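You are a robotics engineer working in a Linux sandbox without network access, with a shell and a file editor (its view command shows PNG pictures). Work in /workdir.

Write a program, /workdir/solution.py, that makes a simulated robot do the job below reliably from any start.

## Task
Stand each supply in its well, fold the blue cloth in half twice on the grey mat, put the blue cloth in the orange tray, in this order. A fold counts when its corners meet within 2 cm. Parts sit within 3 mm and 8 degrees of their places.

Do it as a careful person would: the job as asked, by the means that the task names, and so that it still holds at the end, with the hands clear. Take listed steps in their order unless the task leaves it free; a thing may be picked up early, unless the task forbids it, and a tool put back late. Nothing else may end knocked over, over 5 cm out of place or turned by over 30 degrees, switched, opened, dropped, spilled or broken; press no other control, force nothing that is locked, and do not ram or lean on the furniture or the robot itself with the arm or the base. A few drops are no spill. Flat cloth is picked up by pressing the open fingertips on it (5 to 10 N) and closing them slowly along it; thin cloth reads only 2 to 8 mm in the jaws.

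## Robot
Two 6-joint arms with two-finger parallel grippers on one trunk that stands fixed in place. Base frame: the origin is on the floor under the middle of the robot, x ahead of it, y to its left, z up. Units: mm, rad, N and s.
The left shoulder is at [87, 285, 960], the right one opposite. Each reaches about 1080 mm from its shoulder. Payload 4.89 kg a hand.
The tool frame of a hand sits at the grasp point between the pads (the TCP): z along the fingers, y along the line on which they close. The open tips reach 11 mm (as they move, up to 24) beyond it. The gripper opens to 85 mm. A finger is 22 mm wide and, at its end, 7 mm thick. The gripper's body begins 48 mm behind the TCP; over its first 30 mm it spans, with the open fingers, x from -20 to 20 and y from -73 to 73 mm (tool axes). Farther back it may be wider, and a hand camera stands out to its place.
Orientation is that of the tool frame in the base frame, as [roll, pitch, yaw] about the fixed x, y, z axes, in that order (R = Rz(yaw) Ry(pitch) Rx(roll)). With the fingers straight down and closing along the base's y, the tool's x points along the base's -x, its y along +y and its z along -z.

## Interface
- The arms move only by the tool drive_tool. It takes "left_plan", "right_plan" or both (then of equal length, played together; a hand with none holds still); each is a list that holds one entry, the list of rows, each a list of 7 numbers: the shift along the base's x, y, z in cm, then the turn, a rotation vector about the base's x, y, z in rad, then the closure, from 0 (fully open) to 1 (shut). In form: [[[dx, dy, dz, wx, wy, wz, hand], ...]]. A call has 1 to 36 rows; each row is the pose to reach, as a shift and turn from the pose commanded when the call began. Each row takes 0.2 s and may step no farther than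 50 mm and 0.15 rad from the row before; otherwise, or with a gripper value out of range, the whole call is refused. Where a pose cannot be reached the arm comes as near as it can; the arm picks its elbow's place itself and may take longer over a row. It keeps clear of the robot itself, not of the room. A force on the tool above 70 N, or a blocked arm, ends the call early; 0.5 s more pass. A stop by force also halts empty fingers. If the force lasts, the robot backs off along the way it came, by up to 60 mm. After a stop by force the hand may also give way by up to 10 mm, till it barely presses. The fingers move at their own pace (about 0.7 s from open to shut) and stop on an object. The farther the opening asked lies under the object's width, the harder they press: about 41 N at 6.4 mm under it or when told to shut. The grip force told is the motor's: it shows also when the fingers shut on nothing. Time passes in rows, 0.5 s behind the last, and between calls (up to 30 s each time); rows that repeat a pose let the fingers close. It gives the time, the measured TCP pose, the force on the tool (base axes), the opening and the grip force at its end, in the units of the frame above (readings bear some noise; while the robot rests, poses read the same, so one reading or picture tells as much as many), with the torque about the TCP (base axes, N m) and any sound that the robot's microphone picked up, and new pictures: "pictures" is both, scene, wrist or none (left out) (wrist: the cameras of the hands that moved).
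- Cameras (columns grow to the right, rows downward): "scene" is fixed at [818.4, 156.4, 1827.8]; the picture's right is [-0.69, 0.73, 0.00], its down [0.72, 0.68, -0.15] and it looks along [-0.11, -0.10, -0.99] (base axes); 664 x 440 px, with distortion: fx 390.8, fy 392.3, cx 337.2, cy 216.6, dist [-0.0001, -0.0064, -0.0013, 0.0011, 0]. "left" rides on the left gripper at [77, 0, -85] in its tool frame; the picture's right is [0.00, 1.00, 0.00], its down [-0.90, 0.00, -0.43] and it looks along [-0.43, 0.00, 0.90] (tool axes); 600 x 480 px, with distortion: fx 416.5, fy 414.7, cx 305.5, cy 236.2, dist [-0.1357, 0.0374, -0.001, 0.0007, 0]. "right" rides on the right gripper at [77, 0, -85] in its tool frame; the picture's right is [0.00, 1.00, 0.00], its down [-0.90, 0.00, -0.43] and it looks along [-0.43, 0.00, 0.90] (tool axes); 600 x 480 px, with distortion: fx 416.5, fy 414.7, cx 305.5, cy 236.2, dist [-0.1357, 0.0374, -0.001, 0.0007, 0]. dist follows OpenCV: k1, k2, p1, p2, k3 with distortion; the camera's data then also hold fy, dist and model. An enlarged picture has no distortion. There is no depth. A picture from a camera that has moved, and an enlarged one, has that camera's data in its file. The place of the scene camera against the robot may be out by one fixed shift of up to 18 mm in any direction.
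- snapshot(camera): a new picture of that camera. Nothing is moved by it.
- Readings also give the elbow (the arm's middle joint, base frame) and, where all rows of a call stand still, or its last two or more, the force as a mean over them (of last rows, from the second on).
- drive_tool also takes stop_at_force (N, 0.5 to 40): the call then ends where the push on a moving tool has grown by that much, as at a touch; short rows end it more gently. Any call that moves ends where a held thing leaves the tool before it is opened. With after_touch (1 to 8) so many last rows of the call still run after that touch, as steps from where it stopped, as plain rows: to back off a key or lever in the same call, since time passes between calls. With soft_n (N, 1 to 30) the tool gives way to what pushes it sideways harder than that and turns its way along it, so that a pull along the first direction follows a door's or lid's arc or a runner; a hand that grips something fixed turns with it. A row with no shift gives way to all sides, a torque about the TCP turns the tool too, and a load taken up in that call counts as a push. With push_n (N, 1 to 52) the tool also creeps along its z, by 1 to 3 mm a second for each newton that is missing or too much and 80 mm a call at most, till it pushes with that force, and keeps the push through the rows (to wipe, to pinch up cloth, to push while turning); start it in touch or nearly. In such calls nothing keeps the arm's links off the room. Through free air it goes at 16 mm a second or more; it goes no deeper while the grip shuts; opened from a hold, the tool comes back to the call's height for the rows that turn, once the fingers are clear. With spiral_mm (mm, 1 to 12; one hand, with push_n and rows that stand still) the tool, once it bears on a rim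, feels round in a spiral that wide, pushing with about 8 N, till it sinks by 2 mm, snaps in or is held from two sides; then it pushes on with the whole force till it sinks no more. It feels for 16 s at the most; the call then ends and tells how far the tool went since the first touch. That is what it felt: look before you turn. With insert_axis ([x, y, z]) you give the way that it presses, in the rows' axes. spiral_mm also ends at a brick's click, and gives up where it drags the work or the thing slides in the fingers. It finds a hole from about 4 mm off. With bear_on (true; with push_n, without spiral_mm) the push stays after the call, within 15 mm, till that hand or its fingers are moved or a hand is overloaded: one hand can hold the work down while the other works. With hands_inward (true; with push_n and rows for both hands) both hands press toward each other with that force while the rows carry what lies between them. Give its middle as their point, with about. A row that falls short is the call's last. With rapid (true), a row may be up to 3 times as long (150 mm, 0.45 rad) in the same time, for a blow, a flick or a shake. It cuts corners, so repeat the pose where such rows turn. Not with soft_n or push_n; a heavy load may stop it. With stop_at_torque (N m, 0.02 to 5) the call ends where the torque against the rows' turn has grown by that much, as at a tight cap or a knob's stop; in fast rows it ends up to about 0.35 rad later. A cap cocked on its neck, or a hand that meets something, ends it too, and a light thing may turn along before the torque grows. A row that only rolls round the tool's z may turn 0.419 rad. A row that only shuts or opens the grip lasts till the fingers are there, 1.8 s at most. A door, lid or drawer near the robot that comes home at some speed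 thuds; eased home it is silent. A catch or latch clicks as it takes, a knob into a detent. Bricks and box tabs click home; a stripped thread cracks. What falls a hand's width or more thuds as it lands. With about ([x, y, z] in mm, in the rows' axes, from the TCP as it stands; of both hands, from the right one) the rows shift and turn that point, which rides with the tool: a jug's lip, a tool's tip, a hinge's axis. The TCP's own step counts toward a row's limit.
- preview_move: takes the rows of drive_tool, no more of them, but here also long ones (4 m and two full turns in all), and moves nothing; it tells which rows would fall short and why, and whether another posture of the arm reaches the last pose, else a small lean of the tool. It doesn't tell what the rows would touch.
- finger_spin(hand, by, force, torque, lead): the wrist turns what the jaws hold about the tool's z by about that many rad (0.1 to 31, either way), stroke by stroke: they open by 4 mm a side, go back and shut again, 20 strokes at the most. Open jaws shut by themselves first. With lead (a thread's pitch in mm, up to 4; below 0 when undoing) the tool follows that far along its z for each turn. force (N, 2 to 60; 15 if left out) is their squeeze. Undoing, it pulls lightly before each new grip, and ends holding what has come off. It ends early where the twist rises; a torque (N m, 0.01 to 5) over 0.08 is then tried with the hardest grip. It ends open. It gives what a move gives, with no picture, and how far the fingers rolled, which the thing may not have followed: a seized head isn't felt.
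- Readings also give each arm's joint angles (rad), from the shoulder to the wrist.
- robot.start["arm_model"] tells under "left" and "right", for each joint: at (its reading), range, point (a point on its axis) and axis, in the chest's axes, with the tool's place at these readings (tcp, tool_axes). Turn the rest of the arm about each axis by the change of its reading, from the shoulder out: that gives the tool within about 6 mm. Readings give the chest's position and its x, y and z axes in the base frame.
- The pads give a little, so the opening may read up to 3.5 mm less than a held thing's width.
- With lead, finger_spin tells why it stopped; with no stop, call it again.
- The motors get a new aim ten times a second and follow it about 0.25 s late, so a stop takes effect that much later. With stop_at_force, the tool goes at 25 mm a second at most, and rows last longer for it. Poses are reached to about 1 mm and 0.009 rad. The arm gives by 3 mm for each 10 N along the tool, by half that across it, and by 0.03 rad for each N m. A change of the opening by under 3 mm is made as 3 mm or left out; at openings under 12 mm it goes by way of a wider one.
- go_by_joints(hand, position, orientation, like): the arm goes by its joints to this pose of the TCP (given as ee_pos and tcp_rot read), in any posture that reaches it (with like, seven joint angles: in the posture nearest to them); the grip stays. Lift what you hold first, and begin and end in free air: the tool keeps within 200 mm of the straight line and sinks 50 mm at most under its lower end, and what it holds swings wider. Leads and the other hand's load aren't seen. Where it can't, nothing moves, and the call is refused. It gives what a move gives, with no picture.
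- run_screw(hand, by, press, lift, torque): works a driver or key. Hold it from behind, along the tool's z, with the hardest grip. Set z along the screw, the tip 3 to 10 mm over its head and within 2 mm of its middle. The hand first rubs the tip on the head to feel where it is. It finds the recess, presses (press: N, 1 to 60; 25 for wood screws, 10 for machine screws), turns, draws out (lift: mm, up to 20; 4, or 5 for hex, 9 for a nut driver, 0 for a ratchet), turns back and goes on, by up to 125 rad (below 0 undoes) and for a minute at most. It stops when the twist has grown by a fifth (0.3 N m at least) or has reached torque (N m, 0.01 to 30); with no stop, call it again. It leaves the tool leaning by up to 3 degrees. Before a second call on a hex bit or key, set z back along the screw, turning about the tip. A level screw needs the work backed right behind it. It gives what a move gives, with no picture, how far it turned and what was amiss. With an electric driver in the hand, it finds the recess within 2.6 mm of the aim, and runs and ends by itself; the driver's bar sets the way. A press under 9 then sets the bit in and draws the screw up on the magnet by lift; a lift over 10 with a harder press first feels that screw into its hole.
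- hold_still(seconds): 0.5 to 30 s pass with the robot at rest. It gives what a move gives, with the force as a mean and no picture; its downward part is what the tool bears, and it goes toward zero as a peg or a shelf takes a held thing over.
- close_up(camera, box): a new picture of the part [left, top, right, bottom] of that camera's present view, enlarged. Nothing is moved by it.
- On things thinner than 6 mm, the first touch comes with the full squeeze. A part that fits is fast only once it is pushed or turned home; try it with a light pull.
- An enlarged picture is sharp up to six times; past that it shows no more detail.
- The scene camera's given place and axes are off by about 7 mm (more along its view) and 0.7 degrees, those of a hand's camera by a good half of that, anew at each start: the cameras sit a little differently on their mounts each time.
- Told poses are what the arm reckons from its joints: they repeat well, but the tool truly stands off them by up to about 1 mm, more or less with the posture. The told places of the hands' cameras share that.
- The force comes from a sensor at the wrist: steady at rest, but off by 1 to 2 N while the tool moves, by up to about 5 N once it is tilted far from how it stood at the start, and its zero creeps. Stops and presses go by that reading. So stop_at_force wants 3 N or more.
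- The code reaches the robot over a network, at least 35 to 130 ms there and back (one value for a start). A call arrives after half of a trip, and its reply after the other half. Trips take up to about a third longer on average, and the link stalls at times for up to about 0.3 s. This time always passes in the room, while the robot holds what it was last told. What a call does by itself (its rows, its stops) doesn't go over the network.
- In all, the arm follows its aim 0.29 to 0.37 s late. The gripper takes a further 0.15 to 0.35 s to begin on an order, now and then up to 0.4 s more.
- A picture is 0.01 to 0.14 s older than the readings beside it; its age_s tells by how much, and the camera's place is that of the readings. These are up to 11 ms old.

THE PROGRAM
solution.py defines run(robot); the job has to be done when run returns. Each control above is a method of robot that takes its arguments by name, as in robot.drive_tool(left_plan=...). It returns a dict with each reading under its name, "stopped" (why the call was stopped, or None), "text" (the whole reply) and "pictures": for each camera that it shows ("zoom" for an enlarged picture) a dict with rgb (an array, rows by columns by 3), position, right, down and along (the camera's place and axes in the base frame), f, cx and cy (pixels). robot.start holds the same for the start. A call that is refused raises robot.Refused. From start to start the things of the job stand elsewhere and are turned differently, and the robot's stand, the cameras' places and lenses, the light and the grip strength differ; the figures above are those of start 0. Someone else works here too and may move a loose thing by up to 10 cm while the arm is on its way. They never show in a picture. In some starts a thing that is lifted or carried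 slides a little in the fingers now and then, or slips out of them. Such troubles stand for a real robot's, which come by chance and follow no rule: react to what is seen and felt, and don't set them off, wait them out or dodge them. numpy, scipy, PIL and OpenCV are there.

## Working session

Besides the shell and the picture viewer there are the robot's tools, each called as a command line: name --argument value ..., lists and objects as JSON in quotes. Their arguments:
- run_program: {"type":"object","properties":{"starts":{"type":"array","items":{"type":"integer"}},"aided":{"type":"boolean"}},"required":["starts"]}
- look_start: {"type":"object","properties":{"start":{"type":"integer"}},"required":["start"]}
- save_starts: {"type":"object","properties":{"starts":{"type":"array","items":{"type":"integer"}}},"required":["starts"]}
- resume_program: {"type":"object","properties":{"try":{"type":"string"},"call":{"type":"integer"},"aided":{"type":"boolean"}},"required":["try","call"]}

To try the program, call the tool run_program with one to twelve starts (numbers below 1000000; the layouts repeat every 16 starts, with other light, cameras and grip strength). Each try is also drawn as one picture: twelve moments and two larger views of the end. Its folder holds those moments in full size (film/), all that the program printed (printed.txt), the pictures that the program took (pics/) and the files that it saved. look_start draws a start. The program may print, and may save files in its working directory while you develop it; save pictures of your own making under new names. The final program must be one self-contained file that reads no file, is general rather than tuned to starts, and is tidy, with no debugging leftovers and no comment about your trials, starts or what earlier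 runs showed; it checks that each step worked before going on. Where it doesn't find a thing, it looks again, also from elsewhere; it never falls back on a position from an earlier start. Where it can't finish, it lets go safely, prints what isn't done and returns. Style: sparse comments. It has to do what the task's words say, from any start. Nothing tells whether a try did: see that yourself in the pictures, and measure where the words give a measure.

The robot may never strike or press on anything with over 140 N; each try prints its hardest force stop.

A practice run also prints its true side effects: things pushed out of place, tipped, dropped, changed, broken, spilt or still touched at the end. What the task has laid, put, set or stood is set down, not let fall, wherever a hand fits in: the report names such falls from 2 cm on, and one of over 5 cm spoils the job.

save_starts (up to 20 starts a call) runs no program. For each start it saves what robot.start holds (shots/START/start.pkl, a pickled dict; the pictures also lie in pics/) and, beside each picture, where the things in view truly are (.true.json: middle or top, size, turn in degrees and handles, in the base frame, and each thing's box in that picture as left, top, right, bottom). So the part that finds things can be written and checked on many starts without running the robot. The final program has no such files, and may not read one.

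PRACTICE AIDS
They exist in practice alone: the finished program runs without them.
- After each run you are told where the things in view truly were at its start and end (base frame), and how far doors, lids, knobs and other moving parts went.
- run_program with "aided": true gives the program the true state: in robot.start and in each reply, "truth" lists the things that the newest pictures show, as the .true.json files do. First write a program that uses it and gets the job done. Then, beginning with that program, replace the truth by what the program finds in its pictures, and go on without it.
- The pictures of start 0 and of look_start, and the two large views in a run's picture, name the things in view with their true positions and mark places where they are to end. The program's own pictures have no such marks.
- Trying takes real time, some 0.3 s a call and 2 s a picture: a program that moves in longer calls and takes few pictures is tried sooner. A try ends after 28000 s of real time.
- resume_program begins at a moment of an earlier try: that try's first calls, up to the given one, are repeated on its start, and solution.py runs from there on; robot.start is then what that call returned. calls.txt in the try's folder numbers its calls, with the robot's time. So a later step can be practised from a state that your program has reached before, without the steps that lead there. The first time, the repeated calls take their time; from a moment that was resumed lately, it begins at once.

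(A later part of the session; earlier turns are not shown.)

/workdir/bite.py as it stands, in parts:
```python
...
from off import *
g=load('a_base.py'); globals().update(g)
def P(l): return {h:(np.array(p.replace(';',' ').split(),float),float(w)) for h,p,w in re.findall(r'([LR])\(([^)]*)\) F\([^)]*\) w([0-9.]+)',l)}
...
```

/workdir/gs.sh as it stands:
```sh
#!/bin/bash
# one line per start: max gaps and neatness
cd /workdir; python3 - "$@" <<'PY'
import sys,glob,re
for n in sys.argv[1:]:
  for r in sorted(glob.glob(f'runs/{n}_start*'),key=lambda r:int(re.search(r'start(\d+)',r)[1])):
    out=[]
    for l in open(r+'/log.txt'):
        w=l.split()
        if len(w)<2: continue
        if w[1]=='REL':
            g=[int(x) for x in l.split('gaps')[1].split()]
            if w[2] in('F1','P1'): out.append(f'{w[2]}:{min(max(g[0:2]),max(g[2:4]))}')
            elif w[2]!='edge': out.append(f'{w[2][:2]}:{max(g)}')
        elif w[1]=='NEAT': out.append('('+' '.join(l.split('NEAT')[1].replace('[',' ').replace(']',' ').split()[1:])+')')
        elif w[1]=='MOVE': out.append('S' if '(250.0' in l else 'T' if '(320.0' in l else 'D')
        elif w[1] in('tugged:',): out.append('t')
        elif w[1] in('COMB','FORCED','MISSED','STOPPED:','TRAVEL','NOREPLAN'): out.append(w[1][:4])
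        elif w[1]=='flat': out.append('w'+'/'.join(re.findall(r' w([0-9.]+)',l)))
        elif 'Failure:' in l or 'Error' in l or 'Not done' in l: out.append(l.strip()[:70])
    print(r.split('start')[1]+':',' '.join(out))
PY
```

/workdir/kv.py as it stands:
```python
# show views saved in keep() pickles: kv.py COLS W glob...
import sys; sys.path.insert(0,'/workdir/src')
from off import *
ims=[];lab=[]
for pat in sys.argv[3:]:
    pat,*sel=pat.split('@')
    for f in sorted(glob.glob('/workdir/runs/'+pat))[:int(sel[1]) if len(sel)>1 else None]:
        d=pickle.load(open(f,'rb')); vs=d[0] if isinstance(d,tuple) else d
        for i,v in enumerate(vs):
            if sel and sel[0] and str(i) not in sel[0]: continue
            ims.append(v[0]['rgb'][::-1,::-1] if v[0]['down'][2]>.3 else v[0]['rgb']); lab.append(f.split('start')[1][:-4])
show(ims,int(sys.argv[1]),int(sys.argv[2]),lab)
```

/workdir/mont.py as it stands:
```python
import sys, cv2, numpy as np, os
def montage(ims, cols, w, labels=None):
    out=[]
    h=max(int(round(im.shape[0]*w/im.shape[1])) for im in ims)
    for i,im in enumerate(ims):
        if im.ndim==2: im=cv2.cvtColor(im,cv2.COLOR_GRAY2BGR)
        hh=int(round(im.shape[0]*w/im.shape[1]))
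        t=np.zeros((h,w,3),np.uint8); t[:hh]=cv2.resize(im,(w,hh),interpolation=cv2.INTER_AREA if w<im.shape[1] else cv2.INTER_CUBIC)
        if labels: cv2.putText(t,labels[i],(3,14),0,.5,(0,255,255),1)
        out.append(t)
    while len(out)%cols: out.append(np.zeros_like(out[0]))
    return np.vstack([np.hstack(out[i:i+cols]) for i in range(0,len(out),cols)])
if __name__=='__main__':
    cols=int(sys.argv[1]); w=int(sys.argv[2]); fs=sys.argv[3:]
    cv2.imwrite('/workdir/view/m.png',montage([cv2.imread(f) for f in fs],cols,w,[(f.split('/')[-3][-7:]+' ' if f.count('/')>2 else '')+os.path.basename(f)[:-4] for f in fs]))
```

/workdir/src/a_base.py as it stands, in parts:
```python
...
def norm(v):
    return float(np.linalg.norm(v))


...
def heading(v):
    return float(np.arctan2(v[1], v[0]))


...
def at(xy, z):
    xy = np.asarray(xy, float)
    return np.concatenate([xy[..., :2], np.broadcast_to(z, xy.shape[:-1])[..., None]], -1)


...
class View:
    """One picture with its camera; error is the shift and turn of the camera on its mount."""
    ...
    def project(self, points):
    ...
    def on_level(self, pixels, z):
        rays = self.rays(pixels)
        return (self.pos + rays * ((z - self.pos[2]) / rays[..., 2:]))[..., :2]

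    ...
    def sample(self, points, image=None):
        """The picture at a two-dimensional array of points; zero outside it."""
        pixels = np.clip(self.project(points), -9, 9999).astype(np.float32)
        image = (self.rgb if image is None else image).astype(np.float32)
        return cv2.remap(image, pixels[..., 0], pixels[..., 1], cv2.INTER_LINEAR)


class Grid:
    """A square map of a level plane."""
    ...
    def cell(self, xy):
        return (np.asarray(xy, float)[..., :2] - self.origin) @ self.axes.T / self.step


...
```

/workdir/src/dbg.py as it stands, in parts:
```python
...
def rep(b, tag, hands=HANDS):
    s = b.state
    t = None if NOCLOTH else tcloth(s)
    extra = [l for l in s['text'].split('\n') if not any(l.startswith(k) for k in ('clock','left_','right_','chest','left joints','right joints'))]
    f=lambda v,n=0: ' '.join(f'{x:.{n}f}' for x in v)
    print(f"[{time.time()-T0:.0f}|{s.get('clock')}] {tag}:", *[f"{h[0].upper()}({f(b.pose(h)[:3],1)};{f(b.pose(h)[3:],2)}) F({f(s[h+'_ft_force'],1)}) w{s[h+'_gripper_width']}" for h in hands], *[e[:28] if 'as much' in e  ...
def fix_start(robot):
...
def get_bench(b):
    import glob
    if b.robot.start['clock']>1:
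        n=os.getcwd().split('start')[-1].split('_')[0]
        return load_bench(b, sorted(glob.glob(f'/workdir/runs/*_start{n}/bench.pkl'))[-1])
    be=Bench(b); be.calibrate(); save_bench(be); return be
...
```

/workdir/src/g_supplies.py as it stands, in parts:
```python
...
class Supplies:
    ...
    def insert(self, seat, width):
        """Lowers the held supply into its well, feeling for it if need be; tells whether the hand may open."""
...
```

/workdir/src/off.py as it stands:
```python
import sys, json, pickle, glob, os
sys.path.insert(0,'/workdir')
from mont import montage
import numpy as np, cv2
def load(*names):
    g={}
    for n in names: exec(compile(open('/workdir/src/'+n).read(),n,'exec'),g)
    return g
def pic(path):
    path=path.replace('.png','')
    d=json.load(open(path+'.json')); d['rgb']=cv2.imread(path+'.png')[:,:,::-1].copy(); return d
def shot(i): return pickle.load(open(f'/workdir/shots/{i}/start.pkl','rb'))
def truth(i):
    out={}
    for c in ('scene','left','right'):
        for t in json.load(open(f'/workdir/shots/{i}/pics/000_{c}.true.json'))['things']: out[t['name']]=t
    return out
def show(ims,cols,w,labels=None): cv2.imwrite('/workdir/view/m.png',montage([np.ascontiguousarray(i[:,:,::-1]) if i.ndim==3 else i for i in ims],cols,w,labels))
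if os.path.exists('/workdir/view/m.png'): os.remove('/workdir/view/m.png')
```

run_program --starts '[0,3,4,5,9,10,11,13,14,16,18,20]' --aided true

```text
start 0: the program ran to its end; ended at 946 s after 436 calls; force stops 0; side effects: none; picture: runs/044_start0/film.png
truly, at the start (base frame, mm): glue stick middle [796.0, 233.0, 784.0], turned -140.0 degrees; small alcohol bottle middle [713.0, 355.0, 792.0], turned -173.0 degrees; grease pot middle [834.0, 333.0, 768.0], turned -11.0 degrees; dust brush middle [747.0, 413.0, 779.0], turned -75.0 degrees; scouring block middle [739.0, 298.0, 770.0], turned -80.0 degrees; blue cloth middle [824.0, -6.0, 763.0], its own corners [[841.0, 119.0, 757.0], [834.0, 20.0, 743.0], [895.0, -69.0, 765.0], [726.0, 4.0, 743.0]], 31% lying open; grey mat top [865.0, 0.0, 742.0], turned -90.0 degrees; care tray top [850.0, -320.0, 744.0], turned -90.0 degrees
truly, at the end (base frame, mm): glue stick middle [796.0, 233.0, 784.0], turned -140.0 degrees; small alcohol bottle middle [713.0, 355.0, 792.0], turned -173.0 degrees; grease pot middle [834.0, 333.0, 768.0], turned -11.0 degrees; dust brush middle [747.0, 413.0, 779.0], turned -75.0 degrees; scouring block middle [739.0, 298.0, 770.0], turned -80.0 degrees; blue cloth middle [848.0, -311.0, 748.0], its own corners [[788.0, -250.0, 751.0], [788.0, -256.0, 757.0], [805.0, -248.0, 757.0], [789.0, -249.0, 745.0]], 26% lying open; grey mat top [865.0, 0.0, 742.0], turned -90.0 degrees; care tray top [850.0, -320.0, 744.0], turned -90.0 degrees

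start 3: the program ran to its end; ended at 2111 s after 793 calls; force stops 0; side effects: none; picture: runs/044_start3/film.png
truly, at the start (base frame, mm): glue stick middle [828.0, 563.0, 784.0], turned 91.0 degrees; small alcohol bottle middle [681.0, 275.0, 792.0], turned -94.0 degrees; grease pot middle [685.0, 467.0, 768.0], turned -75.0 degrees; dust brush middle [654.0, 393.0, 779.0], turned -100.0 degrees; scouring block middle [707.0, 333.0, 770.0], turned 101.0 degrees; blue cloth middle [755.0, 26.0, 760.0], its own corners [[741.0, 140.0, 744.0], [780.0, 48.0, 743.0], [845.0, -38.0, 743.0], [661.0, 13.0, 743.0]], 30% lying open; grey mat top [815.0, 50.0, 742.0], turned -90.0 degrees; care tray top [800.0, -270.0, 744.0], turned -90.0 degrees; orange tray middle [800.0, -270.0, 751.0], turned -90.0 degrees
truly, at the end (base frame, mm): glue stick middle [828.0, 563.0, 784.0], turned 91.0 degrees; small alcohol bottle middle [681.0, 275.0, 792.0], turned -94.0 degrees; grease pot middle [685.0, 467.0, 768.0], turned -75.0 degrees; dust brush middle [654.0, 393.0, 779.0], turned -100.0 degrees; scouring block middle [707.0, 333.0, 770.0], turned 101.0 degrees; blue cloth middle [747.0, 62.0, 749.0], its own corners [[827.0, -18.0, 749.0], [653.0, -57.0, 743.0], [621.0, 181.0, 746.0], [844.0, 165.0, 743.0]], 69% lying open; grey mat top [815.0, 50.0, 742.0], turned -90.0 degrees; care tray top [800.0, -270.0, 744.0], turned -90.0 degrees; orange tray middle [800.0, -270.0, 751.0], turned -90.0 degrees
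Traceback (most recent call last):
  File "solution.py", line 2023, in run
    _run(robot)
    ~~~~^^^^^^^
  File "solution.py", line 2013, in run
    Cloth(be).fold_and_stow()
    ~~~~~~~~~~~~~~~~~~~~~~~^^
  File "solution.py", line 1496, in fold_and_stow
    corners = self.spread()
  File "solution.py", line 1339, in spread
    raise Failure("the cloth could not be spread")
<run_path>.Failure: the cloth could not be spread

start 4: the program ran to its end; ended at 1316 s after 595 calls; force stops 0; side effects: none; picture: runs/044_start4/film.png
truly, at the start (base frame, mm): glue stick middle [947.0, -231.0, 784.0], turned -8.0 degrees; small alcohol bottle middle [741.0, -318.0, 792.0], turned -26.0 degrees; grease pot middle [693.0, -275.0, 768.0], turned 82.0 degrees; dust brush middle [826.0, -261.0, 779.0], turned -168.0 degrees; scouring block middle [874.0, -82.0, 770.0], turned -144.0 degrees; blue cloth middle [601.0, -594.0, 759.0], its own corners [[692.0, -513.0, 743.0], [635.0, -599.0, 743.0], [606.0, -702.0, 746.0], [533.0, -524.0, 743.0]], 33% lying open; grey mat top [576.0, -576.0, 742.0], turned -135.0 degrees; care tray top [339.0, -792.0, 744.0], turned -135.0 degrees; orange tray middle [339.0, -792.0, 751.0], turned -135.0 degrees
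truly, at the end (base frame, mm): glue stick middle [947.0, -231.0, 784.0], turned -8.0 degrees; small alcohol bottle middle [741.0, -318.0, 792.0], turned -26.0 degrees; grease pot middle [693.0, -275.0, 768.0], turned 82.0 degrees; dust brush middle [826.0, -261.0, 779.0], turned -168.0 degrees; scouring block middle [874.0, -82.0, 770.0], turned -144.0 degrees; blue cloth middle [339.0, -782.0, 751.0], its own corners [[337.0, -690.0, 747.0], [331.0, -701.0, 752.0], [338.0, -704.0, 752.0], [351.0, -702.0, 750.0]], 27% lying open; grey mat top [576.0, -576.0, 742.0], turned -135.0 degrees; care tray top [339.0, -792.0, 744.0], turned -135.0 degrees

start 5: the program ran to its end; ended at 1826 s after 775 calls; force stops 0; side effects: none; picture: runs/044_start5/film.png
truly, at the start (base frame, mm): glue stick middle [771.0, 306.0, 784.0], turned 52.0 degrees; small alcohol bottle middle [735.0, 197.0, 793.0], turned -2.0 degrees; grease pot middle [708.0, 483.0, 768.0], turned -30.0 degrees; dust brush middle [827.0, 461.0, 779.0], turned -52.0 degrees; scouring block middle [696.0, 377.0, 770.0], turned 158.0 degrees; blue cloth middle [908.0, -4.0, 760.0], its own corners [[872.0, 100.0, 743.0], [911.0, 12.0, 743.0], [1003.0, -34.0, 743.0], [819.0, -42.0, 743.0]], 31% lying open; grey mat top [865.0, 0.0, 742.0], turned -90.0 degrees; care tray top [850.0, -320.0, 744.0], turned -90.0 degrees
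truly, at the end (base frame, mm): glue stick middle [771.0, 306.0, 784.0], turned 52.0 degrees; small alcohol bottle middle [782.0, 238.0, 759.0], turned -46.0 degrees; grease pot middle [708.0, 483.0, 768.0], turned -30.0 degrees; dust brush middle [827.0, 461.0, 779.0], turned -52.0 degrees; scouring block middle [696.0, 377.0, 770.0], turned 158.0 degrees; blue cloth middle [828.0, 0.0, 745.0], its own corners [[831.0, 175.0, 757.0], [996.0, -9.0, 748.0], [828.0, -174.0, 744.0], [679.0, 4.0, 753.0]], 94% lying open; grey mat top [865.0, 0.0, 742.0], turned -90.0 degrees; care tray top [850.0, -320.0, 744.0], turned -90.0 degrees; orange tray middle [850.0, -320.0, 751.0], turned -90.0 degrees
Traceback (most recent call last):
  File "solution.py", line 2023, in run
    _run(robot)
    ~~~~^^^^^^^
  File "solution.py", line 2013, in run
    Cloth(be).fold_and_stow()
    ~~~~~~~~~~~~~~~~~~~~~~~^^
  File "solution.py", line 1496, in fold_and_stow
    corners = self.spread()
  File "solution.py", line 1339, in spread
    raise Failure("the cloth could not be spread")
<run_path>.Failure: the cloth could not be spread

start 9: the program ran to its end; ended at 1316 s after 480 calls; force stops 0; side effects: none; picture: runs/044_start9/film.png
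truly, at the start (base frame, mm): glue stick middle [741.0, 253.0, 784.0], turned -86.0 degrees; small alcohol bottle middle [781.0, 408.0, 792.0], turned -90.0 degrees; grease pot middle [768.0, 178.0, 768.0], turned -150.0 degrees; dust brush middle [743.0, 302.0, 779.0], turned -102.0 degrees; scouring block middle [701.0, 208.0, 770.0], turned 96.0 degrees; blue cloth middle [823.0, -65.0, 762.0], its own corners [[818.0, 45.0, 744.0], [847.0, -39.0, 743.0], [904.0, -114.0, 743.0], [732.0, -85.0, 743.0]], 30% lying open; care tray top [850.0, -370.0, 744.0], turned -90.0 degrees; orange tray middle [850.0, -370.0, 751.0], turned -90.0 degrees
truly, at the end (base frame, mm): glue stick middle [741.0, 253.0, 784.0], turned -86.0 degrees; small alcohol bottle middle [781.0, 408.0, 792.0], turned -90.0 degrees; grease pot middle [768.0, 178.0, 768.0], turned -150.0 degrees; dust brush middle [743.0, 302.0, 779.0], turned -102.0 degrees; scouring block middle [701.0, 208.0, 770.0], turned 96.0 degrees; blue cloth middle [827.0, -48.0, 745.0], its own corners [[838.0, -223.0, 747.0], [995.0, -34.0, 743.0], [802.0, 122.0, 744.0], [665.0, -63.0, 750.0]], 90% lying open; grey mat top [865.0, -50.0, 742.0], turned -90.0 degrees; care tray top [850.0, -370.0, 744.0], turned -90.0 degrees; orange tray middle [850.0, -370.0, 751.0], turned -90.0 degrees
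Traceback (most recent call last):
  File "solution.py", line 2023, in run
    _run(robot)
    ~~~~^^^^^^^
  File "solution.py", line 2013, in run
    Cloth(be).fold_and_stow()
    ~~~~~~~~~~~~~~~~~~~~~~~^^
  File "solution.py", line 1496, in fold_and_stow
    corners = self.spread()
  File "solution.py", line 1339, in spread
    raise Failure("the cloth could not be spread")
<run_path>.Failure: the cloth could not be spread

start 10: the program ran to its end; ended at 1566 s after 662 calls; force stops 0; side effects: none; picture: runs/044_start10/film.png
truly, at the start (base frame, mm): glue stick middle [764.0, 356.0, 784.0], turned 42.0 degrees; small alcohol bottle middle [638.0, 215.0, 792.0], turned 168.0 degrees; grease pot middle [759.0, 126.0, 768.0], turned -16.0 degrees; dust brush middle [695.0, 297.0, 779.0], turned -116.0 degrees; scouring block middle [721.0, 222.0, 770.0], turned -77.0 degrees; blue cloth middle [815.0, -89.0, 758.0], its own corners [[831.0, 24.0, 743.0], [843.0, -72.0, 743.0], [884.0, -160.0, 743.0], [717.0, -87.0, 743.0]], 33% lying open; grey mat top [815.0, -100.0, 742.0], turned -90.0 degrees; care tray top [800.0, -420.0, 744.0], turned -90.0 degrees; orange tray middle [800.0, -420.0, 751.0], turned -90.0 degrees
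truly, at the end (base frame, mm): glue stick middle [764.0, 356.0, 784.0], turned 42.0 degrees; small alcohol bottle middle [638.0, 215.0, 792.0], turned 168.0 degrees; grease pot middle [759.0, 126.0, 768.0], turned -16.0 degrees; dust brush middle [695.0, 297.0, 779.0], turned -116.0 degrees; scouring block middle [721.0, 222.0, 770.0], turned -77.0 degrees; blue cloth middle [798.0, -421.0, 750.0], its own corners [[734.0, -476.0, 755.0], [737.0, -475.0, 749.0], [740.0, -487.0, 745.0], [749.0, -480.0, 761.0]], 27% lying open; grey mat top [815.0, -100.0, 742.0], turned -90.0 degrees; care tray top [800.0, -420.0, 744.0], turned -90.0 degrees; orange tray middle [800.0, -420.0, 751.0], turned -90.0 degrees

start 11: the program ran to its end; ended at 1185 s after 553 calls; force stops 0; side effects: none; picture: runs/044_start11/film.png
truly, at the start (base frame, mm): glue stick middle [798.0, 350.0, 784.0], turned 110.0 degrees; small alcohol bottle middle [763.0, 197.0, 792.0], turned 157.0 degrees; grease pot middle [651.0, 201.0, 768.0], turned 49.0 degrees; dust brush middle [636.0, 254.0, 779.0], turned -105.0 degrees; scouring block middle [670.0, 357.0, 770.0], turned 136.0 degrees; blue cloth middle [866.0, -179.0, 760.0], its own corners [[856.0, -70.0, 752.0], [832.0, -152.0, 743.0], [940.0, -272.0, 753.0], [782.0, -162.0, 743.0]], 34% lying open; grey mat top [815.0, -150.0, 742.0], turned -90.0 degrees; care tray top [800.0, -470.0, 744.0], turned -90.0 degrees; orange tray middle [800.0, -470.0, 751.0], turned -90.0 degrees
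truly, at the end (base frame, mm): glue stick middle [798.0, 350.0, 784.0], turned 110.0 degrees; small alcohol bottle middle [763.0, 197.0, 792.0], turned 157.0 degrees; grease pot middle [651.0, 201.0, 768.0], turned 49.0 degrees; dust brush middle [636.0, 254.0, 779.0], turned -105.0 degrees; scouring block middle [670.0, 357.0, 770.0], turned 136.0 degrees; blue cloth middle [795.0, -465.0, 749.0], its own corners [[738.0, -399.0, 749.0], [737.0, -404.0, 749.0], [735.0, -404.0, 751.0], [757.0, -414.0, 759.0]], 27% lying open; grey mat top [815.0, -150.0, 742.0], turned -90.0 degrees; care tray top [800.0, -470.0, 744.0], turned -90.0 degrees; orange tray middle [800.0, -470.0, 751.0], turned -90.0 degrees

start 13: the program ran to its end; ended at 1375 s after 655 calls; force stops 0; side effects: none; picture: runs/044_start13/film.png
truly, at the start (base frame, mm): glue stick middle [658.0, 247.0, 784.0], turned 48.0 degrees; small alcohol bottle middle [732.0, 240.0, 792.0], turned -35.0 degrees; grease pot middle [691.0, 316.0, 768.0], turned 31.0 degrees; dust brush middle [778.0, 444.0, 779.0], turned -91.0 degrees; scouring block middle [663.0, 375.0, 770.0], turned 71.0 degrees; blue cloth middle [823.0, -48.0, 759.0], its own corners [[791.0, 59.0, 744.0], [824.0, -27.0, 743.0], [923.0, -108.0, 743.0], [728.0, -76.0, 743.0]], 33% lying open; grey mat top [815.0, 0.0, 742.0], turned -90.0 degrees; care tray top [800.0, -320.0, 744.0], turned -90.0 degrees; orange tray middle [800.0, -320.0, 751.0], turned -90.0 degrees
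truly, at the end (base frame, mm): glue stick middle [658.0, 247.0, 784.0], turned 48.0 degrees; small alcohol bottle middle [732.0, 240.0, 792.0], turned -35.0 degrees; grease pot middle [691.0, 316.0, 768.0], turned 31.0 degrees; dust brush middle [778.0, 444.0, 779.0], turned -91.0 degrees; scouring block middle [663.0, 375.0, 770.0], turned 71.0 degrees; blue cloth middle [797.0, -315.0, 748.0], its own corners [[737.0, -255.0, 749.0], [740.0, -259.0, 753.0], [732.0, -259.0, 751.0], [737.0, -257.0, 750.0]], 27% lying open; grey mat top [815.0, 0.0, 742.0], turned -90.0 degrees; care tray top [800.0, -320.0, 744.0], turned -90.0 degrees

start 14: the program ran to its end; ended at 1424 s after 530 calls; force stops 0; side effects: none; picture: runs/044_start14/film.png
truly, at the start (base frame, mm): glue stick middle [708.0, 268.0, 784.0], turned 149.0 degrees; small alcohol bottle middle [743.0, 350.0, 792.0], turned 128.0 degrees; grease pot middle [633.0, 201.0, 768.0], turned 135.0 degrees; dust brush middle [754.0, 402.0, 779.0], turned -92.0 degrees; scouring block middle [638.0, 325.0, 770.0], turned -11.0 degrees; blue cloth middle [827.0, 24.0, 760.0], its own corners [[838.0, 137.0, 744.0], [839.0, 51.0, 743.0], [913.0, -40.0, 743.0], [756.0, -18.0, 743.0]], 33% lying open; grey mat top [815.0, 0.0, 742.0], turned -90.0 degrees; care tray top [800.0, -320.0, 744.0], turned -90.0 degrees; orange tray middle [800.0, -320.0, 751.0], turned -90.0 degrees
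truly, at the end (base frame, mm): glue stick middle [708.0, 268.0, 784.0], turned 149.0 degrees; small alcohol bottle middle [743.0, 350.0, 792.0], turned 128.0 degrees; grease pot middle [633.0, 201.0, 768.0], turned 135.0 degrees; dust brush middle [754.0, 402.0, 779.0], turned -92.0 degrees; scouring block middle [638.0, 325.0, 770.0], turned -11.0 degrees; blue cloth middle [781.0, 2.0, 747.0], its own corners [[792.0, -175.0, 751.0], [924.0, -4.0, 752.0], [777.0, 177.0, 753.0], [644.0, -2.0, 764.0]], 81% lying open; grey mat top [815.0, 0.0, 742.0], turned -90.0 degrees; care tray top [800.0, -320.0, 744.0], turned -90.0 degrees; orange tray middle [800.0, -320.0, 751.0], turned -90.0 degrees
Traceback (most recent call last):
  File "solution.py", line 2023, in run
    _run(robot)
    ~~~~^^^^^^^
  File "solution.py", line 2013, in run
    Cloth(be).fold_and_stow()
    ~~~~~~~~~~~~~~~~~~~~~~~^^
  File "solution.py", line 1496, in fold_and_stow
    corners = self.spread()
  File "solution.py", line 1339, in spread
    raise Failure("the cloth could not be spread")
<run_path>.Failure: the cloth could not be spread

start 16: the program ran to its end; ended at 928 s after 427 calls; force stops 0; side effects: none; picture: runs/044_start16/film.png
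truly, at the start (base frame, mm): glue stick middle [796.0, 233.0, 784.0], turned -140.0 degrees; small alcohol bottle middle [713.0, 355.0, 792.0], turned -173.0 degrees; grease pot middle [834.0, 333.0, 768.0], turned -11.0 degrees; dust brush middle [747.0, 413.0, 779.0], turned -75.0 degrees; scouring block middle [739.0, 298.0, 770.0], turned -80.0 degrees; blue cloth middle [824.0, -6.0, 763.0], its own corners [[841.0, 119.0, 757.0], [834.0, 20.0, 743.0], [895.0, -69.0, 765.0], [726.0, 4.0, 743.0]], 31% lying open; grey mat top [865.0, 0.0, 742.0], turned -90.0 degrees; care tray top [850.0, -320.0, 744.0], turned -90.0 degrees
truly, at the end (base frame, mm): glue stick middle [796.0, 233.0, 784.0], turned -140.0 degrees; small alcohol bottle middle [713.0, 355.0, 792.0], turned -173.0 degrees; grease pot middle [834.0, 333.0, 768.0], turned -11.0 degrees; dust brush middle [747.0, 413.0, 779.0], turned -75.0 degrees; scouring block middle [739.0, 298.0, 770.0], turned -80.0 degrees; blue cloth middle [841.0, -311.0, 748.0], its own corners [[780.0, -251.0, 746.0], [781.0, -250.0, 753.0], [782.0, -257.0, 753.0], [786.0, -255.0, 754.0]], 26% lying open; grey mat top [865.0, 0.0, 742.0], turned -90.0 degrees; care tray top [850.0, -320.0, 744.0], turned -90.0 degrees

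start 18: the program ran to its end; ended at 1261 s after 488 calls; force stops 0; side effects: none; picture: runs/044_start18/film.png
truly, at the start (base frame, mm): glue stick middle [742.0, 267.0, 784.0], turned -133.0 degrees; small alcohol bottle middle [747.0, 171.0, 792.0], turned 13.0 degrees; grease pot middle [691.0, 213.0, 768.0], turned 10.0 degrees; dust brush middle [749.0, 341.0, 779.0], turned -82.0 degrees; scouring block middle [667.0, 461.0, 770.0], turned -125.0 degrees; blue cloth middle [765.0, -79.0, 760.0], its own corners [[751.0, 22.0, 743.0], [792.0, -55.0, 743.0], [854.0, -129.0, 743.0], [676.0, -105.0, 743.0]], 30% lying open; grey mat top [815.0, -50.0, 742.0], turned -90.0 degrees; care tray top [800.0, -370.0, 744.0], turned -90.0 degrees; orange tray middle [800.0, -370.0, 751.0], turned -90.0 degrees
truly, at the end (base frame, mm): glue stick middle [742.0, 267.0, 784.0], turned -133.0 degrees; small alcohol bottle middle [747.0, 171.0, 792.0], turned 13.0 degrees; grease pot middle [691.0, 213.0, 768.0], turned 10.0 degrees; dust brush middle [749.0, 341.0, 779.0], turned -82.0 degrees; scouring block middle [667.0, 461.0, 770.0], turned -125.0 degrees; blue cloth middle [772.0, -51.0, 744.0], its own corners [[758.0, 129.0, 743.0], [949.0, -42.0, 743.0], [778.0, -221.0, 759.0], [612.0, -64.0, 749.0]], 98% lying open; grey mat top [815.0, -50.0, 742.0], turned -90.0 degrees; care tray top [800.0, -370.0, 744.0], turned -90.0 degrees; orange tray middle [800.0, -370.0, 751.0], turned -90.0 degrees
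Traceback (most recent call last):
  File "solution.py", line 2023, in run
    _run(robot)
    ~~~~^^^^^^^
  File "solution.py", line 2013, in run
    Cloth(be).fold_and_stow()
    ~~~~~~~~~~~~~~~~~~~~~~~^^
  File "solution.py", line 1496, in fold_and_stow
    corners = self.spread()
  File "solution.py", line 1339, in spread
    raise Failure("the cloth could not be spread")
<run_path>.Failure: the cloth could not be spread

start 20: the program ran to its end; ended at 1083 s after 337 calls; force stops 0; side effects: none; picture: runs/044_start20/film.png
truly, at the start (base frame, mm): glue stick middle [947.0, -231.0, 784.0], turned -8.0 degrees; small alcohol bottle middle [741.0, -318.0, 792.0], turned -26.0 degrees; grease pot middle [693.0, -275.0, 768.0], turned 82.0 degrees; dust brush middle [826.0, -261.0, 779.0], turned -168.0 degrees; scouring block middle [874.0, -82.0, 770.0], turned -144.0 degrees; blue cloth middle [601.0, -594.0, 759.0], its own corners [[692.0, -513.0, 743.0], [635.0, -599.0, 743.0], [606.0, -702.0, 746.0], [533.0, -524.0, 743.0]], 33% lying open; grey mat top [576.0, -576.0, 742.0], turned -135.0 degrees; care tray top [339.0, -792.0, 744.0], turned -135.0 degrees; orange tray middle [339.0, -792.0, 751.0], turned -135.0 degrees
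truly, at the end (base frame, mm): glue stick middle [947.0, -231.0, 784.0], turned -8.0 degrees; small alcohol bottle middle [741.0, -318.0, 792.0], turned -26.0 degrees; grease pot middle [693.0, -275.0, 768.0], turned 82.0 degrees; dust brush middle [826.0, -261.0, 779.0], turned -168.0 degrees; scouring block middle [874.0, -82.0, 770.0], turned -144.0 degrees; blue cloth middle [563.0, -554.0, 746.0], its own corners [[465.0, -444.0, 758.0], [670.0, -448.0, 743.0], [691.0, -677.0, 752.0], [441.0, -676.0, 746.0]], 90% lying open; grey mat top [576.0, -576.0, 742.0], turned -135.0 degrees; care tray top [339.0, -792.0, 744.0], turned -135.0 degrees; orange tray middle [339.0, -792.0, 751.0], turned -135.0 degrees
Traceback (most recent call last):
  File "solution.py", line 2023, in run
    _run(robot)
    ~~~~^^^^^^^
  File "solution.py", line 2013, in run
    Cloth(be).fold_and_stow()
    ~~~~~~~~~~~~~~~~~~~~~~~^^
  File "solution.py", line 1496, in fold_and_stow
    corners = self.spread()
  File "solution.py", line 1339, in spread
    raise Failure("the cloth could not be spread")
<run_path>.Failure: the cloth could not be spread
```

```bash
cd /workdir && ./gs.sh 044 | sed 's/<run_path>.Failure: the cloth could not be spread/FAIL/'; for k in 3 5 20; do tail -30 runs/044_start$k/log.txt | grep -o "^\[[0-9]*" | tail -1; done; python3 kv.py 10 165 '044_start9/k*_look.pkl@0' '044_start20/k*_look.pkl@0'
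```

```text
0: S S t COMB t t w1.6/1.6 F1:16 P1:15 (9.4 6.8 0.96) FORC S S S S S S S t COMB COMB t t w1.6/1.6 F1:12 P1:10 (12.9 6.9 0.96) w2.5/2.5 F2:20 P2:21 (9.7 7.1 0.94) w4.0 F2:21 P2:20 (4.5 2.6 0.97)
3: S t t t t w1.4/1.4 F1:11 P1:9 (8.5 5.2 0.97) FORC S STOP S S S S S S S S S S t t t w2.2/2.2 F1:28 P1:27 (11.1 5.7 0.95) w2.5/2.5 F2:28 P2:26 (10.9 7.6 0.93) S S S S S D S S S S S S S S S S S t COMB COMB S S S FAIL
4: S t t w2.0/1.6 F1:13 P1:13 (11.8 3.5 0.96) w2.4 F2:18 P2:19 (8.2 4.6 0.96) TRAV TRAV TRAV F2:21 P2:22 (10.7 5.5 0.95) TRAV TRAV TRAV F2:24 P2:24 (12. 5.6 0.94) S S S S COMB COMB t t t t w2.0/2.0 F1:23 P1:18 (15.2 6.1 0.94) w2.8 F2:20 P2:20 (9.9 4.6 0.95) w4.8 F2:21 P2:20 (7.9 5.8 0.96)
5: S t t w1.7/1.7 F1:13 P1:10 (12.9 7.5 0.96) w2.3/2.3 F2:17 P2:15 (10. 9. 0.95) S S S S S S S S t COMB t t w1.7/1.7 F1:11 P1:8 (12.3 7.5 0.95) w2.3/2.7 F2:13 P2:12 (8.9 8.2 0.96) w4.0 F2:11 P2:11 (6.9 6.2 0.96) FORC D S COMB COMB t t S COMB COMB t t S COMB COMB t S COMB COMB t t t t S COMB FAIL
9: S S t COMB t w1.6/1.6 F1:7 P1:5 (13. 5.5 0.96) FORC S S S S S S S S D S S S S S S S S S S S S S S COMB FAIL
10: S t t w1.6/1.6 F1:8 P1:7 (11.3 4.5 0.97) w2.3/2.3 F2:13 P2:12 (7. 3.2 0.97) FORC S S S S S S S S S t t t w2.0/1.6 F1:11 P1:9 (13.1 2.7 0.93) S S S S S S S S S t t w1.6/2.0 F1:13 P1:12 (11.9 4.8 0.94) w2.3/2.3 F2:18 P2:16 (8.3 7.9 0.95) w4.0 F2:21 P2:20 (6.7 5.1 0.95)
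11: S STOP S S COMB t t w1.7/1.7 F1:22 P1:17 (12.6 5.2 0.95) w2.5/2.5 F2:16 P2:16 (8.3 8.2 0.94) w4.5 F2:15 P2:13 (5.8 5.1 0.96) FORC S S S S S S S t COMB COMB t w1.7/2.0 F1:13 P1:10 (7.5 3.3 0.96) w2.5/2.5 F2:24 P2:23 (6.6 5.3 0.97) w3.9 F2:25 P2:26 (4.2 3.8 0.96)
13: S t t t t t w11.2/1.6 F1:17 P1:17 (12. 6.3 0.95) w2.3/2.3 F2:16 P2:17 (9.5 8.1 0.96) S S S S t COMB t t w1.6/1.6 F1:18 P1:14 (11.4 4.2 0.96) w2.3/2.3 F2:17 P2:17 (9. 8.2 0.95) FORC S S S S S S S t COMB t w1.6/2.1 F1:5 P1:3 (9.4 4.4 0.97) w2.3/2.3 F2:10 P2:10 (8.9 7.2 0.95) w3.9 F2:7 P2:8 (5. 4. 0.96)
14: S S S COMB t t w2.4/1.9 F1:16 P1:13 (8.1 3.8 0.97) w2.9/2.9 F2:15 P2:15 (10. 6.7 0.93) S S S S S D S D S S S S D S COMB COMB S COMB COMB t S COMB COMB FAIL
16: S S t t w1.9/1.5 F1:9 P1:8 (10. 6. 0.97) w2.3/2.3 F2:11 P2:9 (7.9 5.2 0.97) FORC S S S S S COMB t t w1.5/1.9 F1:11 P1:10 (11.9 4.7 0.96) w2.3/2.3 F2:11 P2:10 (8.2 4.4 0.97) w4.6 F2:11 P2:11 (5.8 3.2 0.96)
18: S S COMB t COMB t w11.5/1.9 F1:26 P1:20 (10.2 3.9 0.96) FORC S S S S S S S D D S S S S S S S S S S COMB t COMB t t t FAIL
20: S S S S D S S S S S S S S S S COMB COMB FAIL
[5872
[4044
[2788
```

View /workdir/view/m.png

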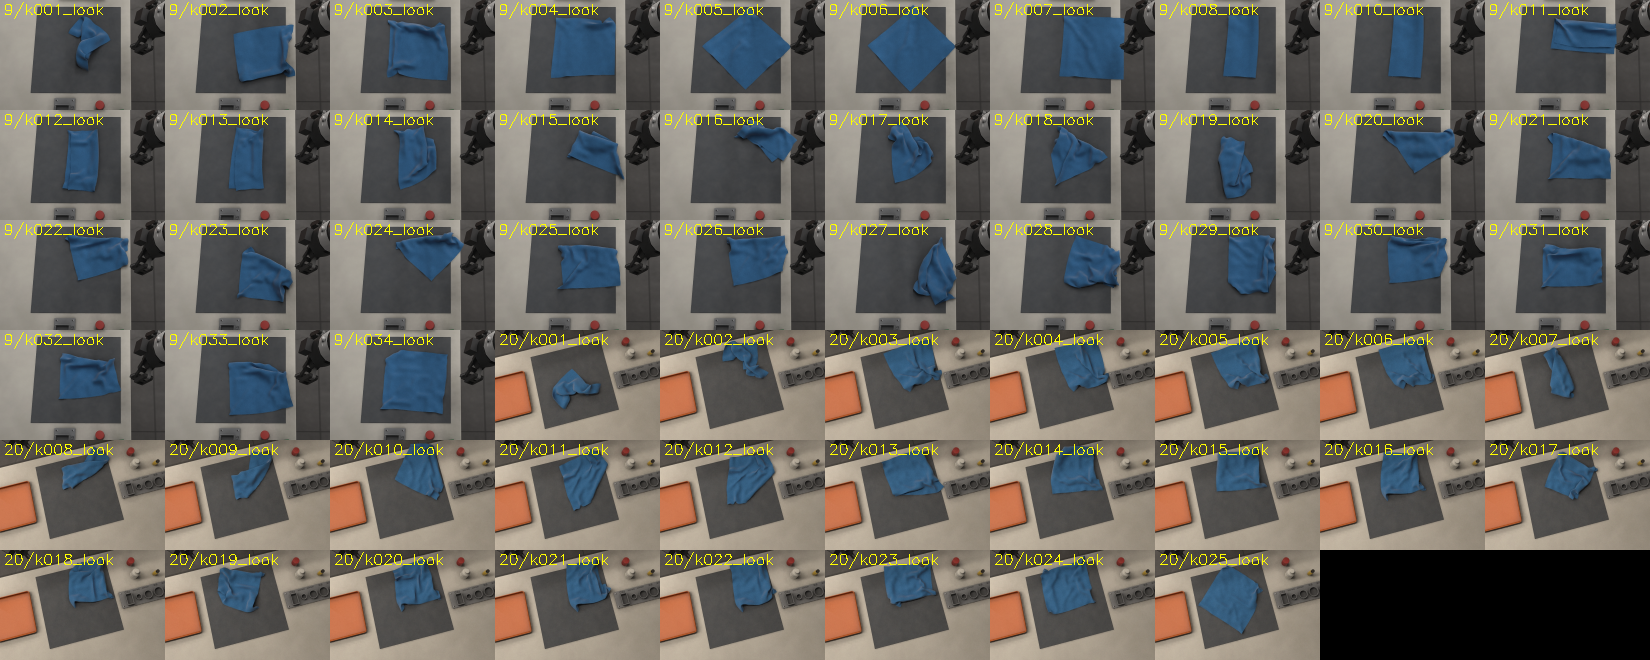

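```bash
cd /workdir && cat > cz.py <<'EOF'
# corner zooms with true corners: cz.py COLS W pattern...
import sys; sys.path.insert(0,'/workdir/src')
from off import *
globals().update(load('a_base.py'))
ims=[];lab=[]
for pat in sys.argv[4:]:
  for f in sorted(glob.glob('/workdir/runs/'+pat)):
    vs,white,near,z,t,op=pickle.load(open(f,'rb')); v=View(*vs[-1]); c=np.array(t['own_corners'])
    groups=[list(range(4))] if '_f1' not in f else min(([[0,1],[2,3]],[[0,3],[1,2]]),key=lambda g:norm(c[g[0][0]]-c[g[0][1]]))
    for g in groups:
        G=cdist(c[g],c[g]).max()
        if G<float(sys.argv[3]): continue
        gr=Grid(c[g].mean(0),32,0.2,heading(op)); im=np.uint8(np.clip(v.sample(at(gr.points,c[g,2].mean()))*1.5,0,255))
        for p in c[g]:
            q=gr.cell(v.on_level(v.project(p),c[g,2].mean())).astype(int); cv2.circle(im,tuple(map(int,q)),3,(255,0,0),-1); cv2.putText(im,f'{p[2]-743:.0f}',(int(q[0])+4,int(q[1])),0,0.5,(255,255,255))
        ims.append(im); lab.append(f.split('start')[1][:-4]+f' G{G:.0f}')
show(ims,int(sys.argv[1]),int(sys.argv[2]),lab)
EOF
python3 cz.py 7 235 17.5 '044_start*/k*_f1.pkl' '044_start*/k*_f2.pkl' '044_start*/k*_tray.pkl'
```

```text
(no output)
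```

View /workdir/view/m.png

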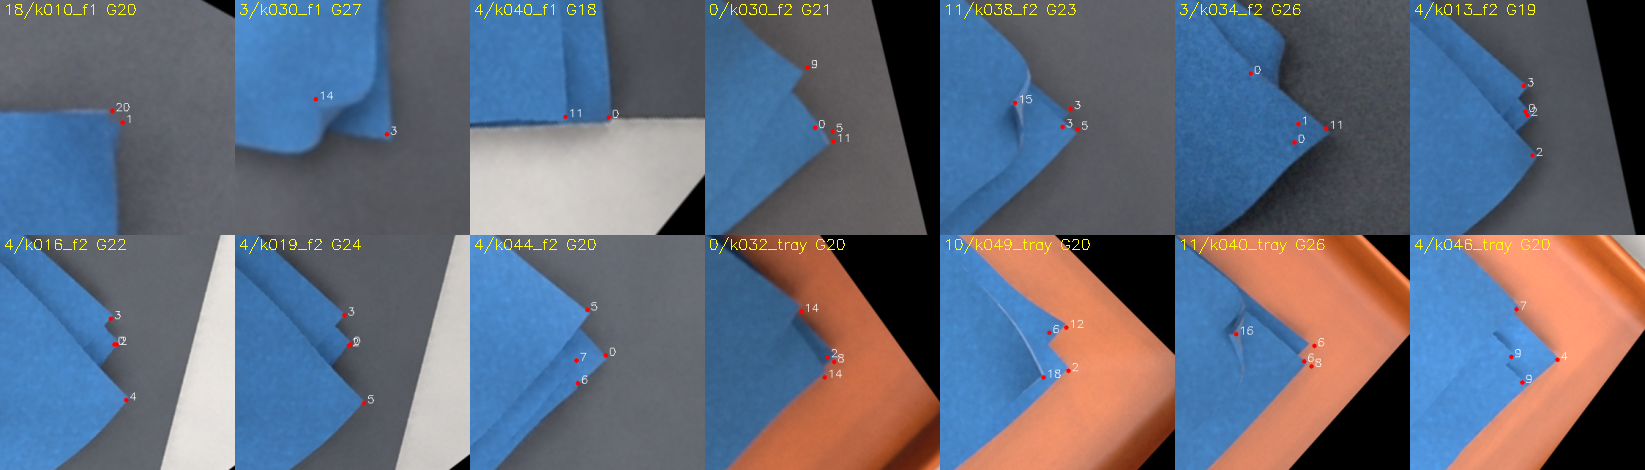

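```bash
cd /workdir && cat > fs.py <<'EOF'
import sys,glob,re,numpy as np
np.set_printoptions(precision=0,suppress=True,linewidth=200)
def cs(l):
    m=re.search(r"(-?\d+ -?\d+ -?\d+\|){3}-?\d+ -?\d+ -?\d+",l); return np.array([[float(x) for x in c.split()] for c in m[0].split('|')]) if m else None
f=lambda v:','.join(f'{x+0:.0f}'.replace('-0','0') for x in v)
for n in sys.argv[1:]:
  for r in sorted(glob.glob(f'runs/{n}_start*'),key=lambda r:int(re.search(r'start(\d+)',r)[1])):
    L=[l for l in open(r+'/log.txt') if ' REL ' in l]; o=''; e=None; k=0
    for l in L:
        t=l.split()[2]; c=cs(l)
        if t=='edge': e=c
        if t=='F1': near=np.argsort(e[:,0])[:2]; near=near[np.argsort(-e[near,1])]; far=np.argsort(e[:,0])[2:]; far=far[np.argsort(-e[far,1])]; e1=e; k=0; o+=f"\n{r.split('start')[1]:>3} w{e[near[0],1]-e[near[1],1]:.0f}/{e[far[0],1]-e[far[1],1]:.0f} z{f(e[far,2])}"
        if t=='P1': o+=' F1 '+' '.join(f(c[a]-c[b]) for a,b in zip(near,far))
        if t=='P2':
            if k==0:
                s=int(e[near[0],0]<e[near[1],0]); order=[far[s],near[s],near[1-s],far[1-s]]; o+=f' F2{"LR"[s]}'
                o+=' '+' '.join(f(c[i]-c[order[0]]) for i in order[1:])
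            k+=1; o+=f' G{max(np.linalg.norm(a-b) for a in c for b in c):.0f}'
    print(o.strip('\n'))
EOF
python3 fs.py 044 043 | grep .; for r in runs/044_start*; do grep "\] mat" $r/log.txt | tail -1 | awk '{printf "%s %s %s| ",$3,$4,$5}'; done
```

```text
  0 w251/250 z0,2 F1 3,6,5 4,4,14
  0 w252/254 z6,4 F1 1,3,9 -2,-2,1 F2L 3,-2,5 4,1,11 -15,-8,9 G21 G20
  3 w254/252 z5,0 F1 0,-3,5 -3,-1,8
  3 w233/252 z5,0 F1 -21,-14,11 -4,-5,1 F2R 4,-3,1 5,-22,0 7,1,11 G26
  4 w256/251 z1,0 F1 -13,1,2 1,2,6 F2R -1,1,2 4,-6,3 -8,9,2 G19 G22 G25
  4 w256/233 z0,5 F1 -13,-4,11 -11,5,-1 F2L -1,12,6 -6,8,7 -13,-4,5 G20 G20
  5 w255/249 z0,0 F1 4,-1,6 -4,-2,9 F2L 0,-2,2 14,-6,2 6,-9,11 G15
  5 w255/252 z0,6 F1 -1,2,8 -5,-4,2 F2L 3,1,2 12,-1,3 8,-7,4 G12 G12
  9 w255/255 z0,0 F1 1,-2,1 -5,-1,2
 10 w247/254 z0,0 F1 2,-2,6 5,-2,2 F2R 3,5,1 5,6,4 4,6,10 G12
 10 w248/251 z5,3 F1 2,-4,6 -1,-5,7
 10 w249/245 z0,2 F1 -5,1,4 -9,-3,7 F2R 5,-9,4 10,-7,9 -3,-4,15 G16 G20
 11 w252/252 z8,0 F1 -12,1,12 3,0,6 F2R 1,3,2 15,-5,1 7,3,6 G16 G13
 11 w236/248 z8,0 F1 -4,1,1 5,2,8 F2L 2,5,0 5,3,2 -14,12,12 G23 G26
 13 w248/253 z0,0 F1 16,-3,5 8,-2,3 F2L 0,-16,0 4,-11,3 -9,-9,11 G17
 13 w253/253 z7,0 F1 -8,-2,11 -1,-5,8 F2L 1,7,1 17,4,0 7,2,8 G17
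 13 w253/254 z5,0 F1 -1,2,2 2,-1,2 F2L 1,0,2 9,2,4 3,1,6 G10 G8
 14 w252/252 z0,0 F1 1,-1,13 -3,-3,8 F2L 1,-3,1 14,0,3 2,-2,11 G15
 16 w246/252 z2,3 F1 -3,4,6 -2,0,5 F2L 2,4,5 2,0,7 -1,-4,8 G9
 16 w249/255 z0,5 F1 2,0,10 -4,1,2 F2L 2,-3,5 2,2,8 -1,-3,9 G10 G11
 18 w252/251 z1,8 F1 -1,1,5 -6,3,19
  1 w246/255 z0,0 F1 -2,-1,7 3,-4,4 F2R 5,3,1 8,-1,4 7,2,8 G11
  2 w255/248 z0,10 F1 6,0,6 -5,-3,5 F2L 1,-6,2 4,-3,3 -8,-6,5 G13
  3 w254/249 z12,0 F1 0,-1,7 2,-2,3 F2R 2,1,1 23,-4,0 7,4,2 G23
  6 w253/254 z0,0 F1 1,5,4 5,2,2 F2L 5,-1,2 4,-6,4 2,-5,7 G9
  7 w251/251 z0,0 F1 2,-2,3 3,-6,3 F2R 5,3,1 7,2,4 7,2,9 G12
  8 w249/250 z0,0 F1 -1,0,7 -4,-5,4 F2L -1,2,2 6,2,3 -4,-3,8 G12
 12 w256/251 z0,5 F1 1,1,5 0,-3,2 F2L 1,-2,2 6,-1,3 -2,-5,7 G10
 13 w254/256 z4,0 F1 5,-3,4 -2,-2,1 F2R 3,-2,1 17,-4,0 16,-6,5 G18
 14 w248/253 z1,0 F1 6,0,3 2,-1,10 F2R 3,1,1 21,5,0 21,2,3 G22
 15 w251/256 z0,0 F1 -2,0,3 -4,6,15 F2L 0,2,1 4,5,2 0,0,8 G9
[866.022 0.953 741.898| [ 814.295 -100.599| [ 815.315 -150.55| [814.858 -1.532 741.697| [815.462 -0.844 741.897| [863.955 0.162 741.201| [814.554 -51.386 741.298| [ 576.007 -576.035| [815.887 50.176 741.998| [ 576.38 -576.131| [865.388 -1.455 741.6| [865.137 -50.226 742.099| 
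```

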